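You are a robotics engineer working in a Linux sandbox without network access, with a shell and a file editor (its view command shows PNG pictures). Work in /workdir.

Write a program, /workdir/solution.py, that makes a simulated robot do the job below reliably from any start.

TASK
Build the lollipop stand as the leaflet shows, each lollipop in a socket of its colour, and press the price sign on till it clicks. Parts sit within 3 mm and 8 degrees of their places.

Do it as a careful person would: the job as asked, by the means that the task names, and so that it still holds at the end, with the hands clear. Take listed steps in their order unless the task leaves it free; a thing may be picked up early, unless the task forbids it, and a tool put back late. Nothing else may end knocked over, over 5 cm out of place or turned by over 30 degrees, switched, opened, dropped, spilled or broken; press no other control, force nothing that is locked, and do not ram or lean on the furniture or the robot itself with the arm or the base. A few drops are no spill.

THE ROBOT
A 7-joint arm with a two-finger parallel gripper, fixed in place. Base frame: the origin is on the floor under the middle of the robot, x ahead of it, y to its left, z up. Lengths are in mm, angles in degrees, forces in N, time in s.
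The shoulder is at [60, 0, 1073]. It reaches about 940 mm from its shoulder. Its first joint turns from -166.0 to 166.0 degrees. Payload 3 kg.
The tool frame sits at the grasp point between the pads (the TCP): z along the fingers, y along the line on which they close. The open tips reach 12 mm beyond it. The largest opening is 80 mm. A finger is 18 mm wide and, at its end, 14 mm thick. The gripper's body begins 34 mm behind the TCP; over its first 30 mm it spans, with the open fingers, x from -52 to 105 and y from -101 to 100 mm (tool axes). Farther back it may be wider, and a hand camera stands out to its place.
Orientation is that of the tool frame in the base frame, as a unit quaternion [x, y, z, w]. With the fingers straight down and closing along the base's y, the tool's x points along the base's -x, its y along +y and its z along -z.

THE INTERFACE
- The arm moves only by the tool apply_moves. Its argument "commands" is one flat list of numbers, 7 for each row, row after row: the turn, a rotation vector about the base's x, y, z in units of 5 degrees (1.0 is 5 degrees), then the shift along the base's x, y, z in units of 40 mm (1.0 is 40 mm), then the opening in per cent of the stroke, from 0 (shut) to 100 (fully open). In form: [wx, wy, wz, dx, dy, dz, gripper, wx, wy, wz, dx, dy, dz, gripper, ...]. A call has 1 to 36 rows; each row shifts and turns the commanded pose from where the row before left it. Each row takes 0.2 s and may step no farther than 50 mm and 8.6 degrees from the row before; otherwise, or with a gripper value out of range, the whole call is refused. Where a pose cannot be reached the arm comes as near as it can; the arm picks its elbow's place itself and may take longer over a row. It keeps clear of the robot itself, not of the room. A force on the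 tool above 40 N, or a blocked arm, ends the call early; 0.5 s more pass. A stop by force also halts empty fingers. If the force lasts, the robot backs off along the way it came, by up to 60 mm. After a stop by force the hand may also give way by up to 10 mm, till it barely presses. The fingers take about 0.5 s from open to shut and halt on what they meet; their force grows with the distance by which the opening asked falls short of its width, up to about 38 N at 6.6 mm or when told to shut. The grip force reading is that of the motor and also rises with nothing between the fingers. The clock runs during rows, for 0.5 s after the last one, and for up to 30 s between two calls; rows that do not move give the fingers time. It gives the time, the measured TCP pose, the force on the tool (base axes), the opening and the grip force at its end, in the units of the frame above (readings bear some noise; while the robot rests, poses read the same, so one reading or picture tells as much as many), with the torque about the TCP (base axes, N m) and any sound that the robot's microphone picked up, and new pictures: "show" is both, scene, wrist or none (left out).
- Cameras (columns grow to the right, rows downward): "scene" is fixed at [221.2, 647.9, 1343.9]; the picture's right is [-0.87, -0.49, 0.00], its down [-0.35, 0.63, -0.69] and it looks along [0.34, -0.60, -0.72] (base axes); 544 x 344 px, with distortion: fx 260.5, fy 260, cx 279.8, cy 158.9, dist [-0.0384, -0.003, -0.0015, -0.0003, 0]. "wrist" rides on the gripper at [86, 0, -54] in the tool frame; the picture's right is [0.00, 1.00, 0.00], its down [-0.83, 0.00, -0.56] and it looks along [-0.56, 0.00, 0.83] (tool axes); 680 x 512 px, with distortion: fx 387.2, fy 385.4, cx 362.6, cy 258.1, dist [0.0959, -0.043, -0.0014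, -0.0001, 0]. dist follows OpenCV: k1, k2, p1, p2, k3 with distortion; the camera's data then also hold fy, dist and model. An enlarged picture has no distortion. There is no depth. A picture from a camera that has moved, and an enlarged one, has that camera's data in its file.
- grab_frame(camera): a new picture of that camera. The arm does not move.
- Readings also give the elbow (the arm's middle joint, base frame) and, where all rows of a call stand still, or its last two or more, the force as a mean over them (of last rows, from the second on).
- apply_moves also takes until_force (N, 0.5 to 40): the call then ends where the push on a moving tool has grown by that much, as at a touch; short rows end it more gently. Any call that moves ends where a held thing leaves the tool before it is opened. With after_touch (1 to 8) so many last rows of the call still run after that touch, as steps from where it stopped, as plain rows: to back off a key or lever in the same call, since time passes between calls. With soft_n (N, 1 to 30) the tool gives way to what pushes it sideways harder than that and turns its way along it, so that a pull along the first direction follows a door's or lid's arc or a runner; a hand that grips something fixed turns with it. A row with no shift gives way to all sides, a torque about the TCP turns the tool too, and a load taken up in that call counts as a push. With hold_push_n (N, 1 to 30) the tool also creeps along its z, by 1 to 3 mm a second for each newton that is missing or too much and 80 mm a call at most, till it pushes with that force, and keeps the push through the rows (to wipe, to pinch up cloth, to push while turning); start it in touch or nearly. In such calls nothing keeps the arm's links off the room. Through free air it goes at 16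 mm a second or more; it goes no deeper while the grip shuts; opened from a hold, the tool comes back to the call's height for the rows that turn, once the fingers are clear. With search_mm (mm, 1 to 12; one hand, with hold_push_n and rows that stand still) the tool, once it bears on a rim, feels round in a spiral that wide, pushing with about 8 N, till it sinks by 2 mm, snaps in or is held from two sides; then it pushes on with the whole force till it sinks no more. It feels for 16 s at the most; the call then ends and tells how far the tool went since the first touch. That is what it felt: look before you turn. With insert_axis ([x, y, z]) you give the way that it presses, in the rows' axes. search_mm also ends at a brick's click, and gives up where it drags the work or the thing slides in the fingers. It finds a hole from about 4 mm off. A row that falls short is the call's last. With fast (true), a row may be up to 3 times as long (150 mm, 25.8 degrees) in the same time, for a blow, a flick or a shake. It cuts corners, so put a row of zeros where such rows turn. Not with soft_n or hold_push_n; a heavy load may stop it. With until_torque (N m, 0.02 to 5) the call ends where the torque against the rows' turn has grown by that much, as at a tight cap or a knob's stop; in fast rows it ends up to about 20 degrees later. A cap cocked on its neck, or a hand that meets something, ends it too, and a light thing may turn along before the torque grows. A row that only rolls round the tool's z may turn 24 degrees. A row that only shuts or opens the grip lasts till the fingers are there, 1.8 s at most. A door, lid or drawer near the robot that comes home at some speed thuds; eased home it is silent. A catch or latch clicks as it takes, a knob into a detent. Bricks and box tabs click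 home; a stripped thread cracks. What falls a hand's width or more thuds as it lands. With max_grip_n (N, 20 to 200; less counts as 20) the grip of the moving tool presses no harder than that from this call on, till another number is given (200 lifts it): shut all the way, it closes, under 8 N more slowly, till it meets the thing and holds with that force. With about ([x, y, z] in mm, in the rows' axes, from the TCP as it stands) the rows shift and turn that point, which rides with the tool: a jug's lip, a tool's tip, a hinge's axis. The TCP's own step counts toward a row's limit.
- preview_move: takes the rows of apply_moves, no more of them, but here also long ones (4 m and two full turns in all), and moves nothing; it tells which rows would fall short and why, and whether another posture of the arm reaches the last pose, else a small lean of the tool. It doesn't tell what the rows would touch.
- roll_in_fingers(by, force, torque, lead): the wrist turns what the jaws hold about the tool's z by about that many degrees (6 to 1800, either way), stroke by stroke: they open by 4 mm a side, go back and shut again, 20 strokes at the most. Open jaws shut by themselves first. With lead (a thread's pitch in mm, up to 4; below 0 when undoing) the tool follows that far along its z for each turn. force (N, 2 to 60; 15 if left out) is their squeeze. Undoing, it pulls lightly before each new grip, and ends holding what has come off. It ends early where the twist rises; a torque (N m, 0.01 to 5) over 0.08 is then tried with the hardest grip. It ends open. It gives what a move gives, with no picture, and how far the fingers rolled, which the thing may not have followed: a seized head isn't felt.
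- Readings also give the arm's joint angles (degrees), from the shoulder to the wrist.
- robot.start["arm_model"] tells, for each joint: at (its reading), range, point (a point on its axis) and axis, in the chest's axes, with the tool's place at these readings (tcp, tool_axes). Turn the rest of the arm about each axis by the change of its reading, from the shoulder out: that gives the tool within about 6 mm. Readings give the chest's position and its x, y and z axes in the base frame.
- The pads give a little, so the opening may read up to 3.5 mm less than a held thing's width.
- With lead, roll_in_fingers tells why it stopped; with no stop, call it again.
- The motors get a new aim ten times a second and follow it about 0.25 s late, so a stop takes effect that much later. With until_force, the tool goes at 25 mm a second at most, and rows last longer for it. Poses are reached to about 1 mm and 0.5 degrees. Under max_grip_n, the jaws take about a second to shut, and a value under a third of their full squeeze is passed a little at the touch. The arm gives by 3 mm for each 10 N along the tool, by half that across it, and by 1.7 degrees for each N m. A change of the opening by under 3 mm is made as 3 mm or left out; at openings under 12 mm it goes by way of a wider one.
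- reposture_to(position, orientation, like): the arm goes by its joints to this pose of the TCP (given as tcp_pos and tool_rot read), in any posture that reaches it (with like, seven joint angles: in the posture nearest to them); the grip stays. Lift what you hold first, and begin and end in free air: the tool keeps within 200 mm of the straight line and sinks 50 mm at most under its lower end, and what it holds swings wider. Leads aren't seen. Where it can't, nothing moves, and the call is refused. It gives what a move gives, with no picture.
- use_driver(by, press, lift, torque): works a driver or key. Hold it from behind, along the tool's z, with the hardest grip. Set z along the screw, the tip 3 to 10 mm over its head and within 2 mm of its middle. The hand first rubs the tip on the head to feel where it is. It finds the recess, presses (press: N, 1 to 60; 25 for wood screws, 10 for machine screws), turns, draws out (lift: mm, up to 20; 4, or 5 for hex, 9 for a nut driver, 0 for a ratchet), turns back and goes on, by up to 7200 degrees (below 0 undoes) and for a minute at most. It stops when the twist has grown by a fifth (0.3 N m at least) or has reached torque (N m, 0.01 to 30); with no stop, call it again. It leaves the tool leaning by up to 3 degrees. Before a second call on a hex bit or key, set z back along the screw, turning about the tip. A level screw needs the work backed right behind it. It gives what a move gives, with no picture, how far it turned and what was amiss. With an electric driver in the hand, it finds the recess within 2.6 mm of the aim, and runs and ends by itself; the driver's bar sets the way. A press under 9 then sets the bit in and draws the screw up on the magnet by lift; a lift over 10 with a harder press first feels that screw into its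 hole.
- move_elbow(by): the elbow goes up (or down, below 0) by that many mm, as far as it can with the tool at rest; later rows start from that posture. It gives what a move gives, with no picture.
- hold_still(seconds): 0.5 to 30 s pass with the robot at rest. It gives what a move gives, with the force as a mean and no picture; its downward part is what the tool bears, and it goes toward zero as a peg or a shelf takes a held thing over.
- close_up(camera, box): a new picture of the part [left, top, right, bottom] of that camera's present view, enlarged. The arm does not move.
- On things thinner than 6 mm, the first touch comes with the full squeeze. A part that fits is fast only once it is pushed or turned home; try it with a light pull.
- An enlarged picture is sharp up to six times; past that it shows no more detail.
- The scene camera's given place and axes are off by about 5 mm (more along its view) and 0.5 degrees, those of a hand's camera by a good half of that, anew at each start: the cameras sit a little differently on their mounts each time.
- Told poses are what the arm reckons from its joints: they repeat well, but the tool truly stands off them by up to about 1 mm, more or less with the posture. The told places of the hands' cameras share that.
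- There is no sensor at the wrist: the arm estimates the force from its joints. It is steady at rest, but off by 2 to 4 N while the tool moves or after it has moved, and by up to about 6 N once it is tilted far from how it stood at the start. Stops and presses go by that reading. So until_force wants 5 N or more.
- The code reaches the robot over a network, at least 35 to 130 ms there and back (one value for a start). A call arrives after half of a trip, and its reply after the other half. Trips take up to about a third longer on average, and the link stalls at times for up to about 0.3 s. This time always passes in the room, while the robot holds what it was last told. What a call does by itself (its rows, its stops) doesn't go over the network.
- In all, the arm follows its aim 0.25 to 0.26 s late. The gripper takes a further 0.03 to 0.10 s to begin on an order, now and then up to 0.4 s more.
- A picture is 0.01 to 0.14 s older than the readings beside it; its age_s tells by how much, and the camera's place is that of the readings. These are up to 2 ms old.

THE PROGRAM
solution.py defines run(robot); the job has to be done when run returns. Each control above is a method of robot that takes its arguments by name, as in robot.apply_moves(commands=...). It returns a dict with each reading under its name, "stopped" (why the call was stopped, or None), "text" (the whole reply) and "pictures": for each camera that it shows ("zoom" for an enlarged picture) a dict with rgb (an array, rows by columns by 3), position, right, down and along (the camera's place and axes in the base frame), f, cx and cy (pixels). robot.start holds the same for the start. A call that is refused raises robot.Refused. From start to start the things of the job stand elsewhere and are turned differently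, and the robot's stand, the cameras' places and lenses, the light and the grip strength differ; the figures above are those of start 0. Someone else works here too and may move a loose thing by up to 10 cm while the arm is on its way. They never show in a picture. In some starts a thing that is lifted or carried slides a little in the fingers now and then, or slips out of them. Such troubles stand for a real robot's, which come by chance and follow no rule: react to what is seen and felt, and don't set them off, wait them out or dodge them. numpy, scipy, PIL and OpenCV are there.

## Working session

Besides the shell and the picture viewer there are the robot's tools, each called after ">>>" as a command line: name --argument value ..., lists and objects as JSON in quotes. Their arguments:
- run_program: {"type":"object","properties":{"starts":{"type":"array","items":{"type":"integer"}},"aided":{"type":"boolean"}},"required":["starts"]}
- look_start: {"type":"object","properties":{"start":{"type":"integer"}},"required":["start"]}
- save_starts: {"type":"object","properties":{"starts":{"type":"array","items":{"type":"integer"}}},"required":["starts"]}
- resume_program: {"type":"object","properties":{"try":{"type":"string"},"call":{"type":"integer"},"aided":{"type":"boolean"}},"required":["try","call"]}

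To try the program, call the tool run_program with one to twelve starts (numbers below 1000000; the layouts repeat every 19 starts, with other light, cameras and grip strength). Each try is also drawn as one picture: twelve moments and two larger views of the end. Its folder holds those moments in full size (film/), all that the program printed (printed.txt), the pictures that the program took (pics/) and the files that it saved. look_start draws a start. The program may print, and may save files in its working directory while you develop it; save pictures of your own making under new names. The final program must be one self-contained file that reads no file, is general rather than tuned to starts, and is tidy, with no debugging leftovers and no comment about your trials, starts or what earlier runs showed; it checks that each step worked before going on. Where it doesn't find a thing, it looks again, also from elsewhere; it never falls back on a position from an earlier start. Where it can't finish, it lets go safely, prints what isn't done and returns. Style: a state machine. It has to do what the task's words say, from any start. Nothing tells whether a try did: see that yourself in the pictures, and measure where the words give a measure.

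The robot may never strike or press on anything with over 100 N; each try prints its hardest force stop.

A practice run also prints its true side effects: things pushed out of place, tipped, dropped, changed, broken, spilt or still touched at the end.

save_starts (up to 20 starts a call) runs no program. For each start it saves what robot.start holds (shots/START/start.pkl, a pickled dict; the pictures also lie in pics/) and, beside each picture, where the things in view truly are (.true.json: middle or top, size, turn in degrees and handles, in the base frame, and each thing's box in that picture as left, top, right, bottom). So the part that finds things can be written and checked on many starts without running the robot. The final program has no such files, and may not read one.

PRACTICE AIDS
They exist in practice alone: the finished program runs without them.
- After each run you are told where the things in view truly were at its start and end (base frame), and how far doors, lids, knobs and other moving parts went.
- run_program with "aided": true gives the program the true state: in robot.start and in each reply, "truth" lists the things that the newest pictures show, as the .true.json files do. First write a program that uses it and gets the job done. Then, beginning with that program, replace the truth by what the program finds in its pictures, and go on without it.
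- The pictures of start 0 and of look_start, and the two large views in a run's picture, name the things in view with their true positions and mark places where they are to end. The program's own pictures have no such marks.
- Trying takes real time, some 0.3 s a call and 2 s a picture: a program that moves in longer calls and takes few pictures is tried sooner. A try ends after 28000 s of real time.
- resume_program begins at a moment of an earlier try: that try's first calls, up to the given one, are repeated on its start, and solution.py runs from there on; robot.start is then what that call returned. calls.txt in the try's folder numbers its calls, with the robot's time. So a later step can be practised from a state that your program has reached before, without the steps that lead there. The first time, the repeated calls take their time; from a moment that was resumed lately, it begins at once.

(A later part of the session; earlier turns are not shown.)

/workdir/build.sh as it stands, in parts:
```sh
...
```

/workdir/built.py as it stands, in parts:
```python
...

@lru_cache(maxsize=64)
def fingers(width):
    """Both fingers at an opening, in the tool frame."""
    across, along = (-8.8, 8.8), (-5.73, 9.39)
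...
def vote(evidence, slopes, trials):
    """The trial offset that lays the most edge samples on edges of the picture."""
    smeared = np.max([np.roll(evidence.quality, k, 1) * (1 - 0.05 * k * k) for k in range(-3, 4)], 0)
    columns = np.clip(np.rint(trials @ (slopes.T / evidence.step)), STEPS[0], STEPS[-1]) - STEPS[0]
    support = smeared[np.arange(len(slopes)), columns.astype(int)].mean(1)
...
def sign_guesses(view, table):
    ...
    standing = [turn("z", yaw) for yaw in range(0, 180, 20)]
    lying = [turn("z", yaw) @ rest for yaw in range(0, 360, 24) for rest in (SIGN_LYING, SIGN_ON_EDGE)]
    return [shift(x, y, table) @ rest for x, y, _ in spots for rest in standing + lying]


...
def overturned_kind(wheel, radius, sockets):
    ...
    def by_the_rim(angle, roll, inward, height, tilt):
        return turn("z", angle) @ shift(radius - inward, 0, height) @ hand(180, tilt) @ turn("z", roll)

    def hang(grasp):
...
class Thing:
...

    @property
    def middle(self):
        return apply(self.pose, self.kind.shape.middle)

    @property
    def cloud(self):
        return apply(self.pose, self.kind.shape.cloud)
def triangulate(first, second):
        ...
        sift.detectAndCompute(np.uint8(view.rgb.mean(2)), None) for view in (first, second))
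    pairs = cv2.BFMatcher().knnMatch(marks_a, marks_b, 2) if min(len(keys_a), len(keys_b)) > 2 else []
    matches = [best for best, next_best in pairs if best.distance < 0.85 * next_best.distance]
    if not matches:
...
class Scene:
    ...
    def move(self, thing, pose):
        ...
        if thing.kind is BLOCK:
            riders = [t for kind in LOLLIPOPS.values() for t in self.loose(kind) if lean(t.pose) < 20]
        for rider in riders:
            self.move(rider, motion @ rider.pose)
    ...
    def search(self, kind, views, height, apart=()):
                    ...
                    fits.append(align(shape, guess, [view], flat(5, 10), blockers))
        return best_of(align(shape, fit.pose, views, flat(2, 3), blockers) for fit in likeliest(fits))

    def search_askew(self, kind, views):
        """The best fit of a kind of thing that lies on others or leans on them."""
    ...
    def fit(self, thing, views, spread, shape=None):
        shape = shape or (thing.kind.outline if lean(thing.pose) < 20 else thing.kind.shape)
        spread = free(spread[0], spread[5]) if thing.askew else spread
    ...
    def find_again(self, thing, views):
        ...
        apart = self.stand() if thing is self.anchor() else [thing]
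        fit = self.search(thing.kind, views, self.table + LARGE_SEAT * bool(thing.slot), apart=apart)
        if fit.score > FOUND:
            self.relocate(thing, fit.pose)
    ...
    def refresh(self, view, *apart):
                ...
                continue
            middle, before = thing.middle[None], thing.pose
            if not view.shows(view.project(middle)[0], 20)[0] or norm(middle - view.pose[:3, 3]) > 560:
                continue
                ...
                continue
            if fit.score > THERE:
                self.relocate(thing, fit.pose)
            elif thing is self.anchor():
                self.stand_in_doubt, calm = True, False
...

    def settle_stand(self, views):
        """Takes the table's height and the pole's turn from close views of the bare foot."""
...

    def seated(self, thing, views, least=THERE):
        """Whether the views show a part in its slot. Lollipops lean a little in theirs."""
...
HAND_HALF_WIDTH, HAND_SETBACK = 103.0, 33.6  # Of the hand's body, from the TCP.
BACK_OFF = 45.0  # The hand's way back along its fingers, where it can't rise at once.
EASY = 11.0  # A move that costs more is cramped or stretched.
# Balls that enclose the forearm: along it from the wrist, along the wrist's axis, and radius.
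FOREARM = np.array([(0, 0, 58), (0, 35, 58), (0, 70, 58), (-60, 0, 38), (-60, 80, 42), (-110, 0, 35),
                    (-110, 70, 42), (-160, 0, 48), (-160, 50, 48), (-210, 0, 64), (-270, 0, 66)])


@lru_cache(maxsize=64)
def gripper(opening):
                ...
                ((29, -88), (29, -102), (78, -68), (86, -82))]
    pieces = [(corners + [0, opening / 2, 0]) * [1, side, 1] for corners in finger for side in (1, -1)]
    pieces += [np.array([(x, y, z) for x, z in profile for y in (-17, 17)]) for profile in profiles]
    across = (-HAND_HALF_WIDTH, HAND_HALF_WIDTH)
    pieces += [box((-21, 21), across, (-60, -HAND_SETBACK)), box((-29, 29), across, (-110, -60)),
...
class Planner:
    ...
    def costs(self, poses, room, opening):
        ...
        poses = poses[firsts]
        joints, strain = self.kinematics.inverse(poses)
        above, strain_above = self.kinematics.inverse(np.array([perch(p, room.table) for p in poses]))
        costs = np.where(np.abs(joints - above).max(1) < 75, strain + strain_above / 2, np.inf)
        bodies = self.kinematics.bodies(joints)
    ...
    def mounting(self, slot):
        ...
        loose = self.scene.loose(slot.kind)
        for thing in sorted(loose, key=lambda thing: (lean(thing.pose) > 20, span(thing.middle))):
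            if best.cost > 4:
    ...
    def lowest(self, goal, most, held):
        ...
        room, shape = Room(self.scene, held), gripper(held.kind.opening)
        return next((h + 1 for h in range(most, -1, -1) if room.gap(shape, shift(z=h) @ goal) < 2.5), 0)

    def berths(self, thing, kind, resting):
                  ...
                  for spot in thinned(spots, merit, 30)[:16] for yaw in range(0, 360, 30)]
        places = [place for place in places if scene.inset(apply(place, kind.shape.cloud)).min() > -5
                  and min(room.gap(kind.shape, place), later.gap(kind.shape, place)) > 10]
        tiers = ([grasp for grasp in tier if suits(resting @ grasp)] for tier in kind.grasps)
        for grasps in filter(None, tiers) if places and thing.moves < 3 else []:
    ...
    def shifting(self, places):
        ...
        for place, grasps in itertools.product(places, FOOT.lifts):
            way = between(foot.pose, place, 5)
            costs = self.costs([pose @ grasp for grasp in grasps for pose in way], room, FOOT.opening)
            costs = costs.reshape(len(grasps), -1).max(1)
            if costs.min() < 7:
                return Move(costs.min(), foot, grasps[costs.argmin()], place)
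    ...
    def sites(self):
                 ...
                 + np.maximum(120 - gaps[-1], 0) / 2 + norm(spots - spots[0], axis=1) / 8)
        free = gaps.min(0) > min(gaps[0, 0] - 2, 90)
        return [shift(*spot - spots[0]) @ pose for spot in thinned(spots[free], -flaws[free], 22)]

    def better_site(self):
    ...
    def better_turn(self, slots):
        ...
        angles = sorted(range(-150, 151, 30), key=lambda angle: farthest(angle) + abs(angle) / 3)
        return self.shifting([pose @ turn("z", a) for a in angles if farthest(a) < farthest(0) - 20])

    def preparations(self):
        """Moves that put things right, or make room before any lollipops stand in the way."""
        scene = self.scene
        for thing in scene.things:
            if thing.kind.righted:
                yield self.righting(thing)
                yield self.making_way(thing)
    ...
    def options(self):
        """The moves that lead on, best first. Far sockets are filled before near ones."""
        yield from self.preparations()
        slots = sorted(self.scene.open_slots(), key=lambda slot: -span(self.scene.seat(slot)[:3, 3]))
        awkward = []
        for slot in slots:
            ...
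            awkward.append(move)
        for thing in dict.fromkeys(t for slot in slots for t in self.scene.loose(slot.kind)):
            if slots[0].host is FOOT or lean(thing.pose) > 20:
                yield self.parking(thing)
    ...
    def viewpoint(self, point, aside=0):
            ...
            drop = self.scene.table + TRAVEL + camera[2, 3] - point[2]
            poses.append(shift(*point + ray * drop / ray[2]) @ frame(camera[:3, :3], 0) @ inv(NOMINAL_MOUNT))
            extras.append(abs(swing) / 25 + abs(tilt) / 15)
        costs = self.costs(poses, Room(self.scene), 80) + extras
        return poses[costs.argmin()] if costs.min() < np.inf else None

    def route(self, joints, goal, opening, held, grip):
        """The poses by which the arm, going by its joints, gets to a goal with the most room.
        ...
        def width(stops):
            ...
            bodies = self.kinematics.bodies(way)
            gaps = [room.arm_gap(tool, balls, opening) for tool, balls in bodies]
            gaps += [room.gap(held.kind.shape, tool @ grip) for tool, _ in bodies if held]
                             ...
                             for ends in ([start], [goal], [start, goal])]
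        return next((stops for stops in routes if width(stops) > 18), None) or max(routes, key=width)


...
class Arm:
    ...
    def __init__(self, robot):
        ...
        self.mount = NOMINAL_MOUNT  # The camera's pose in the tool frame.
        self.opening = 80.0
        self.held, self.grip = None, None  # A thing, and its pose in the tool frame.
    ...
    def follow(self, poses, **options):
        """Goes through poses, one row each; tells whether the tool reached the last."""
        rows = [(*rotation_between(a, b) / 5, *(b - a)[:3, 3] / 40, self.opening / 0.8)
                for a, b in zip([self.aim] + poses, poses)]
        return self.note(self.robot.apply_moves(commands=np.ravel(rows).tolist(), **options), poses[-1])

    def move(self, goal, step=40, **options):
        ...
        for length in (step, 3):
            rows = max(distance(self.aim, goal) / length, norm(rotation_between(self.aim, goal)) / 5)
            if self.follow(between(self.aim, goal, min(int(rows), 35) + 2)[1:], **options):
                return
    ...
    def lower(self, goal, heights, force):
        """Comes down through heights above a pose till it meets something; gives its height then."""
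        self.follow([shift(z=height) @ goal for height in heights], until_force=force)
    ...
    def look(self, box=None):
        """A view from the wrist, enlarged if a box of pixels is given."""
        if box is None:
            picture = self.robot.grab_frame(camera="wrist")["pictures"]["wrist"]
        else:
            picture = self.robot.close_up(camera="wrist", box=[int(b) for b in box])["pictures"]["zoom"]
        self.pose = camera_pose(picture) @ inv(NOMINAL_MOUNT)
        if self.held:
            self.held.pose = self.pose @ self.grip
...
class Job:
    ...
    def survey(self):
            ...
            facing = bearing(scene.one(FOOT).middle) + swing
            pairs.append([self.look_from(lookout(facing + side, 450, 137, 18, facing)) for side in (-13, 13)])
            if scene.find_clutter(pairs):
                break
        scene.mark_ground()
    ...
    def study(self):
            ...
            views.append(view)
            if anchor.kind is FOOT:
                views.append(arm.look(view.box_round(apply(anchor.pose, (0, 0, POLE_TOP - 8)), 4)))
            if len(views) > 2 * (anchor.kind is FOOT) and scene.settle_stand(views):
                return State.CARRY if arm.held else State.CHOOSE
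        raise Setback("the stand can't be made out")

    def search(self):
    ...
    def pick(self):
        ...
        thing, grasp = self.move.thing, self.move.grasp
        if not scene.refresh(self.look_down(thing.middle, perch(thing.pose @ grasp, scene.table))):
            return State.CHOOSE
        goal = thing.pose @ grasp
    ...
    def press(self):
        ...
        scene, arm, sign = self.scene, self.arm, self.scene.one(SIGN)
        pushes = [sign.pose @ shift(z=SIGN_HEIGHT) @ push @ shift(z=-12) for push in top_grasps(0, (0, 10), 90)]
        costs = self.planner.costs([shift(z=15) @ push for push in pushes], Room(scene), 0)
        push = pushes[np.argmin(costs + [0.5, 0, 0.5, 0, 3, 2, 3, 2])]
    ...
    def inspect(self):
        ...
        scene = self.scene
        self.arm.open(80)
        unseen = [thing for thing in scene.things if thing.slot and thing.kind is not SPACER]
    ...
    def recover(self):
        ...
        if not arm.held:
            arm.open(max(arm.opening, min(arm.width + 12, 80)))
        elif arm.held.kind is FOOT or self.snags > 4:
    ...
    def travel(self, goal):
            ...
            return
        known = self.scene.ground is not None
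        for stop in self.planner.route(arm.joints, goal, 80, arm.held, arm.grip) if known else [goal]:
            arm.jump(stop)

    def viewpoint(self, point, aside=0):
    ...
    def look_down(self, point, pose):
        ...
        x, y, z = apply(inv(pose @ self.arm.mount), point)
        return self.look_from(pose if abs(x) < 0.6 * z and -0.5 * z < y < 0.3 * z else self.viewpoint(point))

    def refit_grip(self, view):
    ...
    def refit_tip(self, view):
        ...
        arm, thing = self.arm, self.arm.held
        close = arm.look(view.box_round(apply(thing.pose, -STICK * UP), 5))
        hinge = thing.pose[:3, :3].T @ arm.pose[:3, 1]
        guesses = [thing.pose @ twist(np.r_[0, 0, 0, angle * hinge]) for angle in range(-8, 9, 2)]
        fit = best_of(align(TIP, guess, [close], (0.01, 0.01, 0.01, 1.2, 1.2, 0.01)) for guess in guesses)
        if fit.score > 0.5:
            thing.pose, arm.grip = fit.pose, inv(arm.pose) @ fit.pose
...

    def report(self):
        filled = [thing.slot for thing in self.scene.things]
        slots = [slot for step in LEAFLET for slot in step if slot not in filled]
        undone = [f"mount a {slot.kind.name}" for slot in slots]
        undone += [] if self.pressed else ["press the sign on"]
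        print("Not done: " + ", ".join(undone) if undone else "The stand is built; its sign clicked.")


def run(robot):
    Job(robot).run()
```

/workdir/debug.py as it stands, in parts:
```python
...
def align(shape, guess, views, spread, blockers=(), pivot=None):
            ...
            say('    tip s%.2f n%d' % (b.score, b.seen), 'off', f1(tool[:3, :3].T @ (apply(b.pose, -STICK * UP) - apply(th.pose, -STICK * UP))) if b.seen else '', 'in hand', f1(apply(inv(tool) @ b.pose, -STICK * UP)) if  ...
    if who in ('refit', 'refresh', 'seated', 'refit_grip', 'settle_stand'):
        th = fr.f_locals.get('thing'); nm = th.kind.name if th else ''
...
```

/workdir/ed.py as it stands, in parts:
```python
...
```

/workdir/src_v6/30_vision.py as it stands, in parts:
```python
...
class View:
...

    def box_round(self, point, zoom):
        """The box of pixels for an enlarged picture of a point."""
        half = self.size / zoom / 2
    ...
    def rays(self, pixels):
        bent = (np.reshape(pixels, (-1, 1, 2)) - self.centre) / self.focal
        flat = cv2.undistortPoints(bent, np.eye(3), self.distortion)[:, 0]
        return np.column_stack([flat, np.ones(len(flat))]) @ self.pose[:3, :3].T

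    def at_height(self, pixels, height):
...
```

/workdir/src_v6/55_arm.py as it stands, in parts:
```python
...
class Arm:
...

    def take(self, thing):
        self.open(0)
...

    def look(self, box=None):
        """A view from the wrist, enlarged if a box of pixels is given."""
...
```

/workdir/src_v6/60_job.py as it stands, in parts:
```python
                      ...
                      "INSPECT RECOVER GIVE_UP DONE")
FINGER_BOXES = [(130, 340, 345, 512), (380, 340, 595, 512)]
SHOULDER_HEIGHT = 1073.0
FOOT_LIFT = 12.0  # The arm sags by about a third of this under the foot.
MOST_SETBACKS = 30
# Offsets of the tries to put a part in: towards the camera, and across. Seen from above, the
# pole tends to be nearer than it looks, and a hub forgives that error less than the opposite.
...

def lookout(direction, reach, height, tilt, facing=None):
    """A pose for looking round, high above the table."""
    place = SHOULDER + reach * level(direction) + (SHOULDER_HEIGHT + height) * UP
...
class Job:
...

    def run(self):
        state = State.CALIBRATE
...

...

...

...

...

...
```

```bash
cd /workdir && ls runs | tail -30; cat rp.py; cat tmp/flip.py; cat tmp/s1.py
```

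```text
022_start47
022_start48
022_start49
022_start50
022_start51
022_start52
022_start53
022_start54
023_start45
023_start46
023_start47
023_start49
023_start51
023_start52
023_start53
023_start54
024_start44
024_start46
024_start47
024_start49
024_start51
024_start52
024_start53
024_start54
025_start52
026_start52
027_start47
027_start49
027_start52
027_start53
"""replay helpers"""
import pickle, glob, cv2, numpy as np, sys, os
def load(run):
    d = sorted(glob.glob('/workdir/runs/*%s' % run))[-1]; out = []
    with open(d + '/calls.pk', 'rb') as f:
        while True:
            try: out.append(pickle.load(f))
            except EOFError: break
            if out[-1][0] == 'amend': last = out.pop(); out[-1] = ('apply_moves',) + last[1:]
    return out
def dec(o):
    o = dict(o); o['pictures'] = {k: dict(p, rgb=cv2.imdecode(p['rgb'], 1)) for k, p in (o.get('pictures') or {}).items()}
    return o
class End(BaseException): pass
class Replay:
    class Refused(Exception): pass
    def __init__(s, calls, upto=None):
        s.calls = calls; s.n = 0; s.start = dec(calls[0][2]); s.upto = upto or len(calls) - 1
    def __getattr__(s, name):
        def call(**kw):
            s.n += 1
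            if s.n > s.upto: raise End()
            nm, k, o = s.calls[s.n]
            if nm != name: print('diverged at', s.n, nm, name); raise End()
            if 'refused' in o: raise s.Refused(o['refused'])
            return dec(o)
        return call
def pic(calls, n):
    return list(dec(calls[n][2])['pictures'].values())[0]
def sheet(ims, name, cols=3):
    h = max(i.shape[0] for i in ims); w = max(i.shape[1] for i in ims)
    ims = [cv2.copyMakeBorder(np.uint8(i), 0, h - i.shape[0], 0, w - i.shape[1], 0) for i in ims]
    while len(ims) % cols: ims.append(ims[0] * 0)
    cv2.imwrite(name, np.vstack([np.hstack(ims[i:i + cols]) for i in range(0, len(ims), cols)])[..., ::-1])
if __name__ == '__main__':
    calls = load(sys.argv[1]); ims = []
    for n in map(int, sys.argv[2:]):
        im = pic(calls, n)['rgb'].copy(); cv2.putText(im, str(n), (5, 22), 0, 0.8, (255, 0, 255), 2); ims.append(im)
    sheet(ims, '/workdir/tmp/v.png', min(len(ims), 2 if len(ims) < 5 else 3))
def module(run):
    import importlib.util
    d = sorted(glob.glob('/workdir/runs/*%s' % run))[-1]; os.chdir('/workdir/tmp')
    spec = importlib.util.spec_from_file_location('sol', d + '/solution.py'); m = importlib.util.module_from_spec(spec); spec.loader.exec_module(m); return m
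def job_at(run, n, hook=None):
    m = module(run); calls = load(run); R = Replay(calls, n)
    if hook: hook(m, R)
    import io, contextlib
    try: m.run(R)
    except End: pass
    return m, m.JOB, calls
def overlay(m, view, items, crop=None, zoom=1):
    im = np.uint8(np.clip(view.rgb * min(2.0, 200 / np.percentile(view.rgb, 97)), 0, 255)); x0 = y0 = 0
    if crop: x0, y0, x1, y1 = crop; im = im[y0:y1, x0:x1]
    im = cv2.resize(im, None, fx=zoom, fy=zoom, interpolation=cv2.INTER_CUBIC)
    for shape, pose in items:
        idx = view.visible_edges(shape, pose, [])[0]
        for p in view.project(m.apply(pose, shape.points[idx]))[0]:
            cv2.circle(im, tuple(np.int32(np.rint((p - (x0, y0) + 0.5) * zoom - 0.5))), 1, (255, 0, 255), -1)
    return im
def fresh():
    import importlib.util
    spec = importlib.util.spec_from_file_location('new', '/workdir/built.py'); m = importlib.util.module_from_spec(spec); sys.modules['new'] = m; spec.loader.exec_module(m); return m
def state(run, n):
    """plain data of a job's state at a call (cached)"""
    f = '/workdir/tmp/state_%s_%d.pk' % (run, n)
    if not os.path.exists(f):
        import io, contextlib
        def hook(m, R):
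            if hasattr(m, '_getattr'): m.Rec.__getattr__ = m._getattr
        with contextlib.redirect_stdout(io.StringIO()): m, J, calls = job_at(run, n, hook)
        slots = [s for st in m.LEAFLET for s in st]
        d = dict(things=[(t.kind.name, t.pose, slots.index(t.slot) if t.slot else None, t.moves) for t in J.scene.things], mount=J.arm.mount, scene={k: v for k, v in J.scene.__dict__.items() if k != 'things'})
        pickle.dump(d, open(f, 'wb'))
    return pickle.load(open(f, 'rb'))
def transplant(m, run, n):
    d = state(run, n); calls = load(run); J = m.Job(Replay(calls)); J.arm.mount = d['mount']; J.scene.__dict__.update(d['scene'])
    slots = [s for st in m.LEAFLET for s in st]; kinds = {k.name: k for k in m.KINDS + list(m.OVERTURNED.values())}
    for name, pose, slot, moves in d['things']:
        J.scene.things.append(m.Thing(kinds[name], pose, None if slot is None else slots[slot])); J.scene.things[-1].moves = moves
    def view(k):
        p = pic(calls, k); w = next(c[2]['gripper_width'] for c in calls[k::-1] if 'gripper_width' in c[2]); T = m.camera_pose(p) @ m.inv(m.NOMINAL_MOUNT)
        return m.View(p, T @ J.arm.mount, [(m.fingers(round(w)), T)])
    return J, view, [i for i in range(n, len(calls)) if calls[i][0] == 'grab_frame']


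# dev only: turns wheels upside down with the program's own skill, to practise righting them
FLIPS = {'large wheel': 1, 'small wheel': 2}
_carry = Job.carry
def carry(self):
    arm = self.arm; nm = arm.held.kind.name
    if FLIPS.get(nm, 0) > 0:
        FLIPS[nm] -= 1; th = arm.held; room = Room(self.scene, th); best = []
        for place in self.planner.berths(th, th.kind, np.eye(4))[0][::8]:
            for yaw in range(0, 360, 30):
                for ax, ang in (('y', 115), ('y', -115), ('x', 115), ('x', -115)):
                    g = inv(arm.grip); P = shift(*place[:3, 3] + (th.kind.shape.radius + 12) * UP) @ turn('z', yaw) @ turn(ax, ang) @ turn('z', -heading(g[:, 3])) @ g
                    best.append(P)
        c = self.planner.costs(best, room, 60); say('flip', c.min())
        if np.isfinite(c.min()):
            P = best[c.argmin()]; self.travel(perch(P, self.scene.table)); arm.move(P); arm.open(60); arm.move(arm.aim @ shift(z=-30)); self.scene.lose(th); print('flipped', nm)
            raise Setback('flipped')
    return _carry(self)
Job.carry = carry
LEAFLET[1][:] = LEAFLET[1][:1]
import sys; sys.path.insert(0,'/workdir')
from rp import *
ims=[]
for a in sys.argv[1:]:
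    run,n=a.split(':'); n=int(n)
    c=load(run); ks=[i for i in range(n,len(c)) if c[i][0]=='grab_frame'][:1]
    for k in ks:
        im=pic(c,k)['rgb'].copy(); cv2.putText(im,run+' '+str(k),(5,22),0,0.8,(255,0,255),2); ims.append(cv2.resize(im,None,fx=.65,fy=.65,interpolation=cv2.INTER_AREA))
sheet(ims,'/workdir/tmp/v.png',min(3,len(ims)))
```

```bash
cd /workdir && cat > tmp/e1.py <<'EOF'
import sys; sys.path.insert(0,'/workdir')
from ed import *
sub(30,'''    smeared = np.max([np.roll(evidence.quality, k, 1) * (1 - 0.05 * k * k) for k in range(-3, 4)], 0)
''','''    smeared = np.max([np.roll(evidence.quality, k, 1) * (1 - k * k / 20) for k in range(-3, 4)], 0)
''')
sub(40,'''    lying = [turn("z", yaw) @ rest for yaw in range(0, 360, 24) for rest in (SIGN_LYING, SIGN_ON_EDGE)]
''','''    lying = [turn("z", yaw) @ rest
             for yaw in range(0, 360, 24) for rest in (SIGN_LYING, SIGN_ON_EDGE)]
''')
sub(40,'''        return turn("z", angle) @ shift(radius - inward, 0, height) @ hand(180, tilt) @ turn("z", roll)
''','''        place = turn("z", angle) @ shift(radius - inward, 0, height)
        return place @ hand(180, tilt) @ turn("z", roll)
''')
sub(45,'''    pairs = cv2.BFMatcher().knnMatch(marks_a, marks_b, 2) if min(len(keys_a), len(keys_b)) > 2 else []
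''','''    enough = min(len(keys_a), len(keys_b)) > 2
    pairs = cv2.BFMatcher().knnMatch(marks_a, marks_b, 2) if enough else []
''')
sub(45,'''            riders = [t for kind in LOLLIPOPS.values() for t in self.loose(kind) if lean(t.pose) < 20]
''','''            riders = [t for t in self.things if t.kind.flavour and t.stands and not t.slot]
''')
sub(45,'''    @property
    def middle(self):''','''    @property
    def stands(self):
        return lean(self.pose) < 20

    @property
    def middle(self):''')
sub(45,'''        return best_of(align(shape, fit.pose, views, flat(2, 3), blockers) for fit in likeliest(fits))
''','''        return best_of(align(shape, fit.pose, views, flat(2, 3), blockers)
                       for fit in likeliest(fits))
''')
sub(45,'''thing.kind.outline if lean(thing.pose) < 20 else''','''thing.kind.outline if thing.stands else''')
sub(45,'''        fit = self.search(thing.kind, views, self.table + LARGE_SEAT * bool(thing.slot), apart=apart)
''','''        fit = self.search(thing.kind, views, self.table + LARGE_SEAT * bool(thing.slot), apart)
''')
between(45,'''            middle, before = thing.middle[None], thing.pose
''','''            if fit.score > THERE:
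                self.relocate(thing, fit.pose)
            elif''','''            in_sight = view.shows(view.project(thing.middle)[0], 20)[0]
            if not in_sight or norm(thing.middle - view.pose[:3, 3]) > 560:
                continue
            before, fit = thing.pose, self.fit(thing, [view], flat(3.5, 2.5))
            unhidden, _ = view.visible_edges(thing.kind.outline, thing.pose, None)
            if fit.seen < max(0.45 * len(unhidden), 16):
                continue
''')
between(45,'''    def settle_stand(self, views):''','''    def seated(''','''    def settle_foot(self, views):
        """Takes the table's height and the pole's turn from views of the bare foot, each followed
        by an enlarged one of the pole's top; tells whether they were clear enough."""
        foot = self.one(FOOT)
        blockers = self.blockers(foot)
        disc = align(FOOT.outline, foot.pose, views[::2], (3, 3, 4, 0.02, 0.02, 0.02), blockers)
        if disc.score < FOUND:
            return False
        place, spread = shift(*disc.pose[:3, 3]), (1.5, 1.5, 1, 0.05, 0.05, 8)
        pole = best_of(align(FOOT.shape, place @ turn("z", yaw), views[1::2], spread)
                       for yaw in range(0, 90, 10))
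        if pole.score < 0.5:
            return False
        pose = align(FOOT.shape, place @ turn("z", heading(pole.pose[:, 0])), views,
                     (1, 1, 1, 0.02, 0.02, 1), blockers).pose
        for thing in self.things:
            thing.pose = shift(z=pose[2, 3] - self.table) @ thing.pose
        foot.pose, self.table = pose, pose[2, 3]
        return True

''')
sub(60,'''            if anchor.kind is FOOT:
                views.append(arm.look(view.box_round(apply(anchor.pose, (0, 0, POLE_TOP - 8)), 4)))
            if len(views) > 2 * (anchor.kind is FOOT) and scene.settle_stand(views):
                return State.CARRY if arm.held else State.CHOOSE
''','''            if anchor.kind is FOOT:
                views.append(arm.look(view.box_round(apply(anchor.pose, (0, 0, POLE_TOP - 8)), 4)))
            if anchor.kind is not FOOT or len(views) > 2 and scene.settle_foot(views):
                scene.stand_in_doubt = False
                return State.CARRY if arm.held else State.CHOOSE
''')
between(50,'''FOREARM = np.array(''','''

@lru_cache''','''FOREARM = np.array([(0, 0, 58), (0, 35, 58), (0, 70, 58), (-60, 0, 38), (-60, 80, 42),
                    (-110, 0, 35), (-110, 70, 42), (-160, 0, 48), (-160, 50, 48),
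                    (-210, 0, 64), (-270, 0, 66)])
''')
sub(50,'''    pieces = [(corners + [0, opening / 2, 0]) * [1, side, 1] for corners in finger for side in (1, -1)]
''','''    pieces = [(corners + [0, opening / 2, 0]) * [1, side, 1]
              for corners in finger for side in (1, -1)]
''')
sub(50,'''        joints, strain = self.kinematics.inverse(poses)
        above, strain_above = self.kinematics.inverse(np.array([perch(p, room.table) for p in poses]))
''','''        perches = np.array([perch(pose, room.table) for pose in poses])
        joints, strain = self.kinematics.inverse(poses)
        above, strain_above = self.kinematics.inverse(perches)
''')
sub(50,'''        return next((h + 1 for h in range(most, -1, -1) if room.gap(shape, shift(z=h) @ goal) < 2.5), 0)
''','''        tight = (h for h in range(most, -1, -1) if room.gap(shape, shift(z=h) @ goal) < 2.5)
        return next(tight, -1) + 1
''')
sub(50,'''        places = [place for place in places if scene.inset(apply(place, kind.shape.cloud)).min() > -5
''','''        places = [place for place in places
                  if scene.inset(apply(place, kind.shape.cloud)).min() > -5
''')
sub(50,'''            way = between(foot.pose, place, 5)
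            costs = self.costs([pose @ grasp for grasp in grasps for pose in way], room, FOOT.opening)
            costs = costs.reshape(len(grasps), -1).max(1)
''','''            tools = [pose @ grasp for grasp in grasps for pose in between(foot.pose, place, 5)]
            costs = self.costs(tools, room, FOOT.opening).reshape(len(grasps), -1).max(1)
''')
sub(50,'''        free = gaps.min(0) > min(gaps[0, 0] - 2, 90)
        return [shift(*spot - spots[0]) @ pose for spot in thinned(spots[free], -flaws[free], 22)]
''','''        clear = gaps.min(0) > min(gaps[0, 0] - 2, 90)
        return [shift(*spot - spots[0]) @ pose for spot in thinned(spots[clear], -flaws[clear], 22)]
''')
sub(50,'''        return self.shifting([pose @ turn("z", a) for a in angles if farthest(a) < farthest(0) - 20])
''','''        return self.shifting([pose @ turn("z", angle) for angle in angles
                              if farthest(angle) < farthest(0) - 20])
''')
sub(50,'''        yield from self.preparations()
        slots = sorted(self.scene.open_slots(), key=lambda slot: -span(self.scene.seat(slot)[:3, 3]))
''','''        scene = self.scene
        yield from self.preparations()
        slots = sorted(scene.open_slots(), key=lambda slot: -span(scene.seat(slot)[:3, 3]))
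''')
sub(50,'''for slot in slots for t in self.scene.loose(slot.kind)):
            if slots[0].host is FOOT or lean(thing.pose) > 20:''','''for slot in slots for t in scene.loose(slot.kind)):
            if slots[0].host is FOOT or not thing.stands:''')
sub(50,'''key=lambda thing: (lean(thing.pose) > 20, span(thing.middle))''','''key=lambda thing: (not thing.stands, span(thing.middle))''')
sub(50,'''            poses.append(shift(*point + ray * drop / ray[2]) @ frame(camera[:3, :3], 0) @ inv(NOMINAL_MOUNT))
''','''            poses.append(frame(camera[:3, :3], point + ray * drop / ray[2]) @ inv(NOMINAL_MOUNT))
''')
sub(50,'''        return next((stops for stops in routes if width(stops) > 18), None) or max(routes, key=width)
''','''        roomy = (stops for stops in routes if width(stops) > 18)
        return next(roomy, None) or max(routes, key=width)
''')
sub(55,'''        return self.note(self.robot.apply_moves(commands=np.ravel(rows).tolist(), **options), poses[-1])
''','''        reply = self.robot.apply_moves(commands=np.ravel(rows).tolist(), **options)
        return self.note(reply, poses[-1])
''')
sub(55,'''            rows = max(distance(self.aim, goal) / length, norm(rotation_between(self.aim, goal)) / 5)
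''','''            angle = norm(rotation_between(self.aim, goal))
            rows = max(distance(self.aim, goal) / length, angle / 5)
''')
sub(55,'''"""Comes down through heights above a pose till it meets something; gives its height then."""''','''"""Comes down through heights above a pose till it touches; gives its height then."""''')
between(55,'''        if box is None:
            picture =''','''        self.pose = camera_pose''','''        if box is None:
            picture = self.robot.grab_frame(camera="wrist")["pictures"]["wrist"]
        else:
            box = [int(edge) for edge in box]
            picture = self.robot.close_up(camera="wrist", box=box)["pictures"]["zoom"]
''')
sub(60,'''            pairs.append([self.look_from(lookout(facing + side, 450, 137, 18, facing)) for side in (-13, 13)])
''','''            pairs.append([self.look_from(lookout(facing + side, 450, 137, 18, facing))
                          for side in (-13, 13)])
''')
sub(60,'''        if not scene.refresh(self.look_down(thing.middle, perch(thing.pose @ grasp, scene.table))):
''','''        view = self.look_down(thing.middle, perch(thing.pose @ grasp, scene.table))
        if not scene.refresh(view):
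''')
sub(60,'''        pushes = [sign.pose @ shift(z=SIGN_HEIGHT) @ push @ shift(z=-12) for push in top_grasps(0, (0, 10), 90)]
''','''        pushes = [sign.pose @ push for push in top_grasps(SIGN_HEIGHT, (0, 10), 90, back=12)]
''')
sub(60,'''        known = self.scene.ground is not None
        for stop in self.planner.route(arm.joints, goal, 80, arm.held, arm.grip) if known else [goal]:
            arm.jump(stop)
''','''        stops = [goal]
        if self.scene.ground is not None:
            stops = self.planner.route(arm.joints, goal, arm.held, arm.grip)
        for stop in stops:
            arm.jump(stop)
''')
sub(50,'''def route(self, joints, goal, opening, held, grip):''','''def route(self, joints, goal, held, grip):''')
sub(50,'''gaps = [room.arm_gap(tool, balls, opening) for tool, balls in bodies]''','''gaps = [room.arm_gap(tool, balls, FULL_OPENING) for tool, balls in bodies]''')
sub(50,'''costs = self.costs(poses, Room(self.scene), 80) + extras''','''costs = self.costs(poses, Room(self.scene), FULL_OPENING) + extras''')
sub(50,'''BACK_OFF = 45.0''','''FULL_OPENING = 80.0
BACK_OFF = 45.0''')
sub(55,'''self.opening = 80.0''','''self.opening = FULL_OPENING''')
sub(55,'''        rows = [(*rotation_between(a, b) / 5, *(b - a)[:3, 3] / 40, self.opening / 0.8)
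''','''        percent = 100 * self.opening / FULL_OPENING
        rows = [(*rotation_between(a, b) / 5, *(b - a)[:3, 3] / 40, percent)
''')
sub(60,'''self.arm.open(80)''','''self.arm.open(FULL_OPENING)''')
sub(60,'''min(arm.width + 12, 80)''','''min(arm.width + 12, FULL_OPENING)''')
sub(60,'''        return self.look_from(pose if abs(x) < 0.6 * z and -0.5 * z < y < 0.3 * z else self.viewpoint(point))
''','''        shows = abs(x) < 0.6 * z and -0.5 * z < y < 0.3 * z
        return self.look_from(pose if shows else self.viewpoint(point))
''')
sub(60,'''        close = arm.look(view.box_round(apply(thing.pose, -STICK * UP), 5))''','''        zoom = arm.look(view.box_round(apply(thing.pose, -STICK * UP), 5))''')
sub(60,'''        fit = best_of(align(TIP, guess, [close], (0.01, 0.01, 0.01, 1.2, 1.2, 0.01)) for guess in guesses)
''','''        spread = (0.01, 0.01, 0.01, 1.2, 1.2, 0.01)
        fit = best_of(align(TIP, guess, [zoom], spread) for guess in guesses)
''')
between(60,'''    def report(self):''','''

def run(robot)''','''    def report(self):
        filled = [thing.slot for thing in self.scene.things]
        empty = Counter(slot.kind.name for step in LEAFLET for slot in step if slot not in filled)
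        for name, count in empty.items():
            print(f"Not done: {count} x {name} is still to be mounted.")
        if not self.pressed:
            print("Not done: the price sign is still to be pressed on.")
        elif not empty:
            print("The stand is built, and its sign has clicked.")
''')
EOF
python3 tmp/e1.py && awk 'length > 100 {print FILENAME":"FNR": "length}' src/*.py; ./build.sh; python3 - <<'EOF'
import ast,re,collections
s=open('/workdir/built.py').read(); t=ast.parse(s)
names=collections.Counter(re.findall(r'[A-Za-z_]\w*',s))
for n in ast.walk(t):
    if isinstance(n,(ast.FunctionDef,ast.ClassDef)) and names[n.name]<2: print('unused',n.name)
    if isinstance(n,ast.Name) and isinstance(n.ctx,ast.Store) and names[n.id]<2: print('unused var',n.id)
    if isinstance(n,ast.alias) and names[(n.asname or n.name).split('.')[0]]<2: print('unused import',n.name)
top={n.name for n in t.body if isinstance(n,(ast.FunctionDef,ast.ClassDef))}|{'inv','norm','partial','copy'}
for f in ast.walk(t):
    if isinstance(f,ast.FunctionDef):
        st={n.id for n in ast.walk(f) if isinstance(n,ast.Name) and isinstance(n.ctx,ast.Store)}|{a.arg for a in f.args.args}
        ld={n.id for n in ast.walk(f) if isinstance(n,ast.Name) and isinstance(n.ctx,ast.Load)}
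        if st&top: print('shadow',f.name,st&top)
        if st-ld-{'_','self'}: print('unused local',f.name,st-ld-{'_','self'})
EOF
```

```text
src/60_job.py:156: 101
src/60_job.py:336: 104
unused calibrate
unused survey
unused study
unused choose
unused carry
unused check
unused press
unused inspect
unused recover
unused give_up
shadow rays {'flat'}
shadow look {'box'}
shadow calibrate {'box'}
```

```bash
cd /workdir && cat > tmp/e2.py <<'EOF'
import sys; sys.path.insert(0,'/workdir')
from ed import *
sub(30,'''        flat = cv2.undistortPoints(bent, np.eye(3), self.distortion)[:, 0]
        return np.column_stack([flat, np.ones(len(flat))]) @ self.pose[:3, :3].T
''','''        straight = cv2.undistortPoints(bent, np.eye(3), self.distortion)[:, 0]
        return np.column_stack([straight, np.ones(len(straight))]) @ self.pose[:3, :3].T
''')
between(55,'''    def look(self, box=None):''','''        self.pose = camera_pose''','''    def look(self, window=None):
        """A view from the wrist, enlarged if a window of pixels is given."""
        if window is None:
            picture = self.robot.grab_frame(camera="wrist")["pictures"]["wrist"]
        else:
            reply = self.robot.close_up(camera="wrist", box=[int(edge) for edge in window])
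            picture = reply["pictures"]["zoom"]
''')
sub(30,'''    def box_round(self, point, zoom):
        """The box of pixels''','''    def window_round(self, point, zoom):
        """The window of pixels''')
sub(60,'''                views.append(arm.look(view.box_round(apply(anchor.pose, (0, 0, POLE_TOP - 8)), 4)))
''','''                top = apply(anchor.pose, (0, 0, POLE_TOP - 8))
                views.append(arm.look(view.window_round(top, 4)))
''')
sub(60,'view.box_round(','view.window_round(')
sub(60,'[arm.look(box) for box in FINGER_BOXES]','[arm.look(window) for window in FINGER_WINDOWS]')
sub(60,'FINGER_BOXES =','FINGER_WINDOWS =')
sub(60,'''        if not scene.refresh(view) or not scene.refit(thing, [view], flat(1.5, 2), thing.kind.shape):
''','''        if not (scene.refresh(view) and scene.refit(thing, [view], flat(1.5, 2), thing.kind.shape)):
''')
sub(60,'''            sight = (goal @ arm.mount)[:3, 3] - apply(goal @ arm.grip, -STICK * UP)
            hover = shift(*4.5 * unit(sight * (1, 1, 0)) + 6 * UP) if slot.kind.flavour else shift(z=50)
            arm.move(shift(z=slot.depth) @ hover @ goal)
''','''            sight = (goal @ arm.mount)[:3, 3] - apply(goal @ arm.grip, -STICK * UP)
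            hover = 6 * UP + 4.5 * level(heading(sight)) if slot.kind.flavour else 50 * UP
            arm.move(shift(*slot.depth * UP + hover) @ goal)
''')
between(60,'''    def run(self):
''','''    # ------------------------------------------------------------------------ states''','''    def run(self):
        state, steps = State.CALIBRATE, 0
        while state is not State.DONE:
            steps += 1
            stuck = steps > MOST_STEPS or self.setbacks > MOST_SETBACKS
            state = self.step(State.GIVE_UP if stuck else state)
        self.report()

    def step(self, state):
        try:
            return getattr(self, state.name.lower())()
        except (Setback, self.refusal) as setback:
            print(f"Setback in {state.name}: {setback}")
            self.setbacks += 1
            return State.DONE if state is State.GIVE_UP else State.RECOVER
        except Impasse as impasse:
            print(f"Can't go on: {impasse}")
            return State.GIVE_UP

''')
sub(60,'''MOST_SETBACKS = 30
''','''MOST_STEPS, MOST_SETBACKS = 400, 30
''')
sub(60,'''        if self.setbacks > MOST_SETBACKS:
            raise Impasse("too many setbacks")
''','')
sub(60,'''            arm.open(max(arm.opening, min(arm.width + 12, FULL_OPENING)))
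''','''            arm.loosen()
''')
between(60,'''    def give_up(self):''','''    # ------------------------------------------------------------------------ skills''','''    def give_up(self):
        """Leaves the hand empty and clear of the work."""
        arm = self.arm
        if arm.held and not arm.has_lost_hold():
            self.set_down()
        elif self.scene.table:
            arm.loosen()
            arm.move(perch(arm.aim, self.scene.table))
        return State.DONE

''')
sub(55,'''    def take(self, thing):''','''    def loosen(self):
        """Frees the fingers of whatever they may have caught."""
        self.open(max(self.opening, min(self.width + 12, FULL_OPENING)))

    def take(self, thing):''')
between(60,'''# Offsets of the tries to put''','''

def lookout''','''# Offsets for one attempt after another to put a part in: towards the camera, and across.
NUDGES = [(0, 0), (1.3, 0), (-1.3, 0), (0, 1.5), (0, -1.5), (2.3, 0)]
POLE_BIAS = 0.8  # A hub that hangs from one side slips on more readily from the camera's side.
''')
EOF
python3 tmp/e2.py && awk 'length > 100 {print FILENAME":"FNR": "length}' src/*.py; sed -i "s/'settle_stand'/'settle_foot'/" debug.py; ./build.sh; python3 -c "import built"; head -22 src/60_job.py
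```

```text
# ---------------------------------------------------------------------------- the job

State = Enum("State", "CALIBRATE SURVEY STUDY SEARCH CHOOSE PICK CARRY PLACE CHECK PRESS "
                      "INSPECT RECOVER GIVE_UP DONE")
FINGER_WINDOWS = [(130, 340, 345, 512), (380, 340, 595, 512)]
SHOULDER_HEIGHT = 1073.0
FOOT_LIFT = 12.0  # The arm sags by about a third of this under the foot.
MOST_STEPS, MOST_SETBACKS = 400, 30
# Offsets for one attempt after another to put a part in: towards the camera, and across.
NUDGES = [(0, 0), (1.3, 0), (-1.3, 0), (0, 1.5), (0, -1.5), (2.3, 0)]
POLE_BIAS = 0.8  # A hub that hangs from one side slips on more readily from the camera's side.


def lookout(direction, reach, height, tilt, facing=None):
    """A pose for looking round, high above the table."""
    place = SHOULDER + reach * level(direction) + (SHOULDER_HEIGHT + height) * UP
    return shift(*place) @ hand(direction if facing is None else facing, tilt)


class Job:
```

```bash
cd /workdir && python3 - <<'EOF'
from ed import *
sub(60,"POLE_BIAS = 0.8  # A hub that hangs from one side slips on more readily from the camera's side.","POLE_BIAS = 0.8  # Towards the camera: a hub forgives an error that way more than the opposite one.")
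EOF
./build.sh; awk 'length > 100 {print FILENAME":"FNR": "length}' src/*.py; tail -5 solution.py
```

```text
    t0 = time.time(); job = Job(Rec(robot) if type(robot).__name__ != 'Replay' else robot); globals()['JOB'] = job
    try: job.run()
    except Exception:
        say(traceback.format_exc()); print(traceback.format_exc()[-600:])
    print('setbacks', job.setbacks, 'real %.0f cpu %.0f' % (time.time() - t0, time.process_time()))
```

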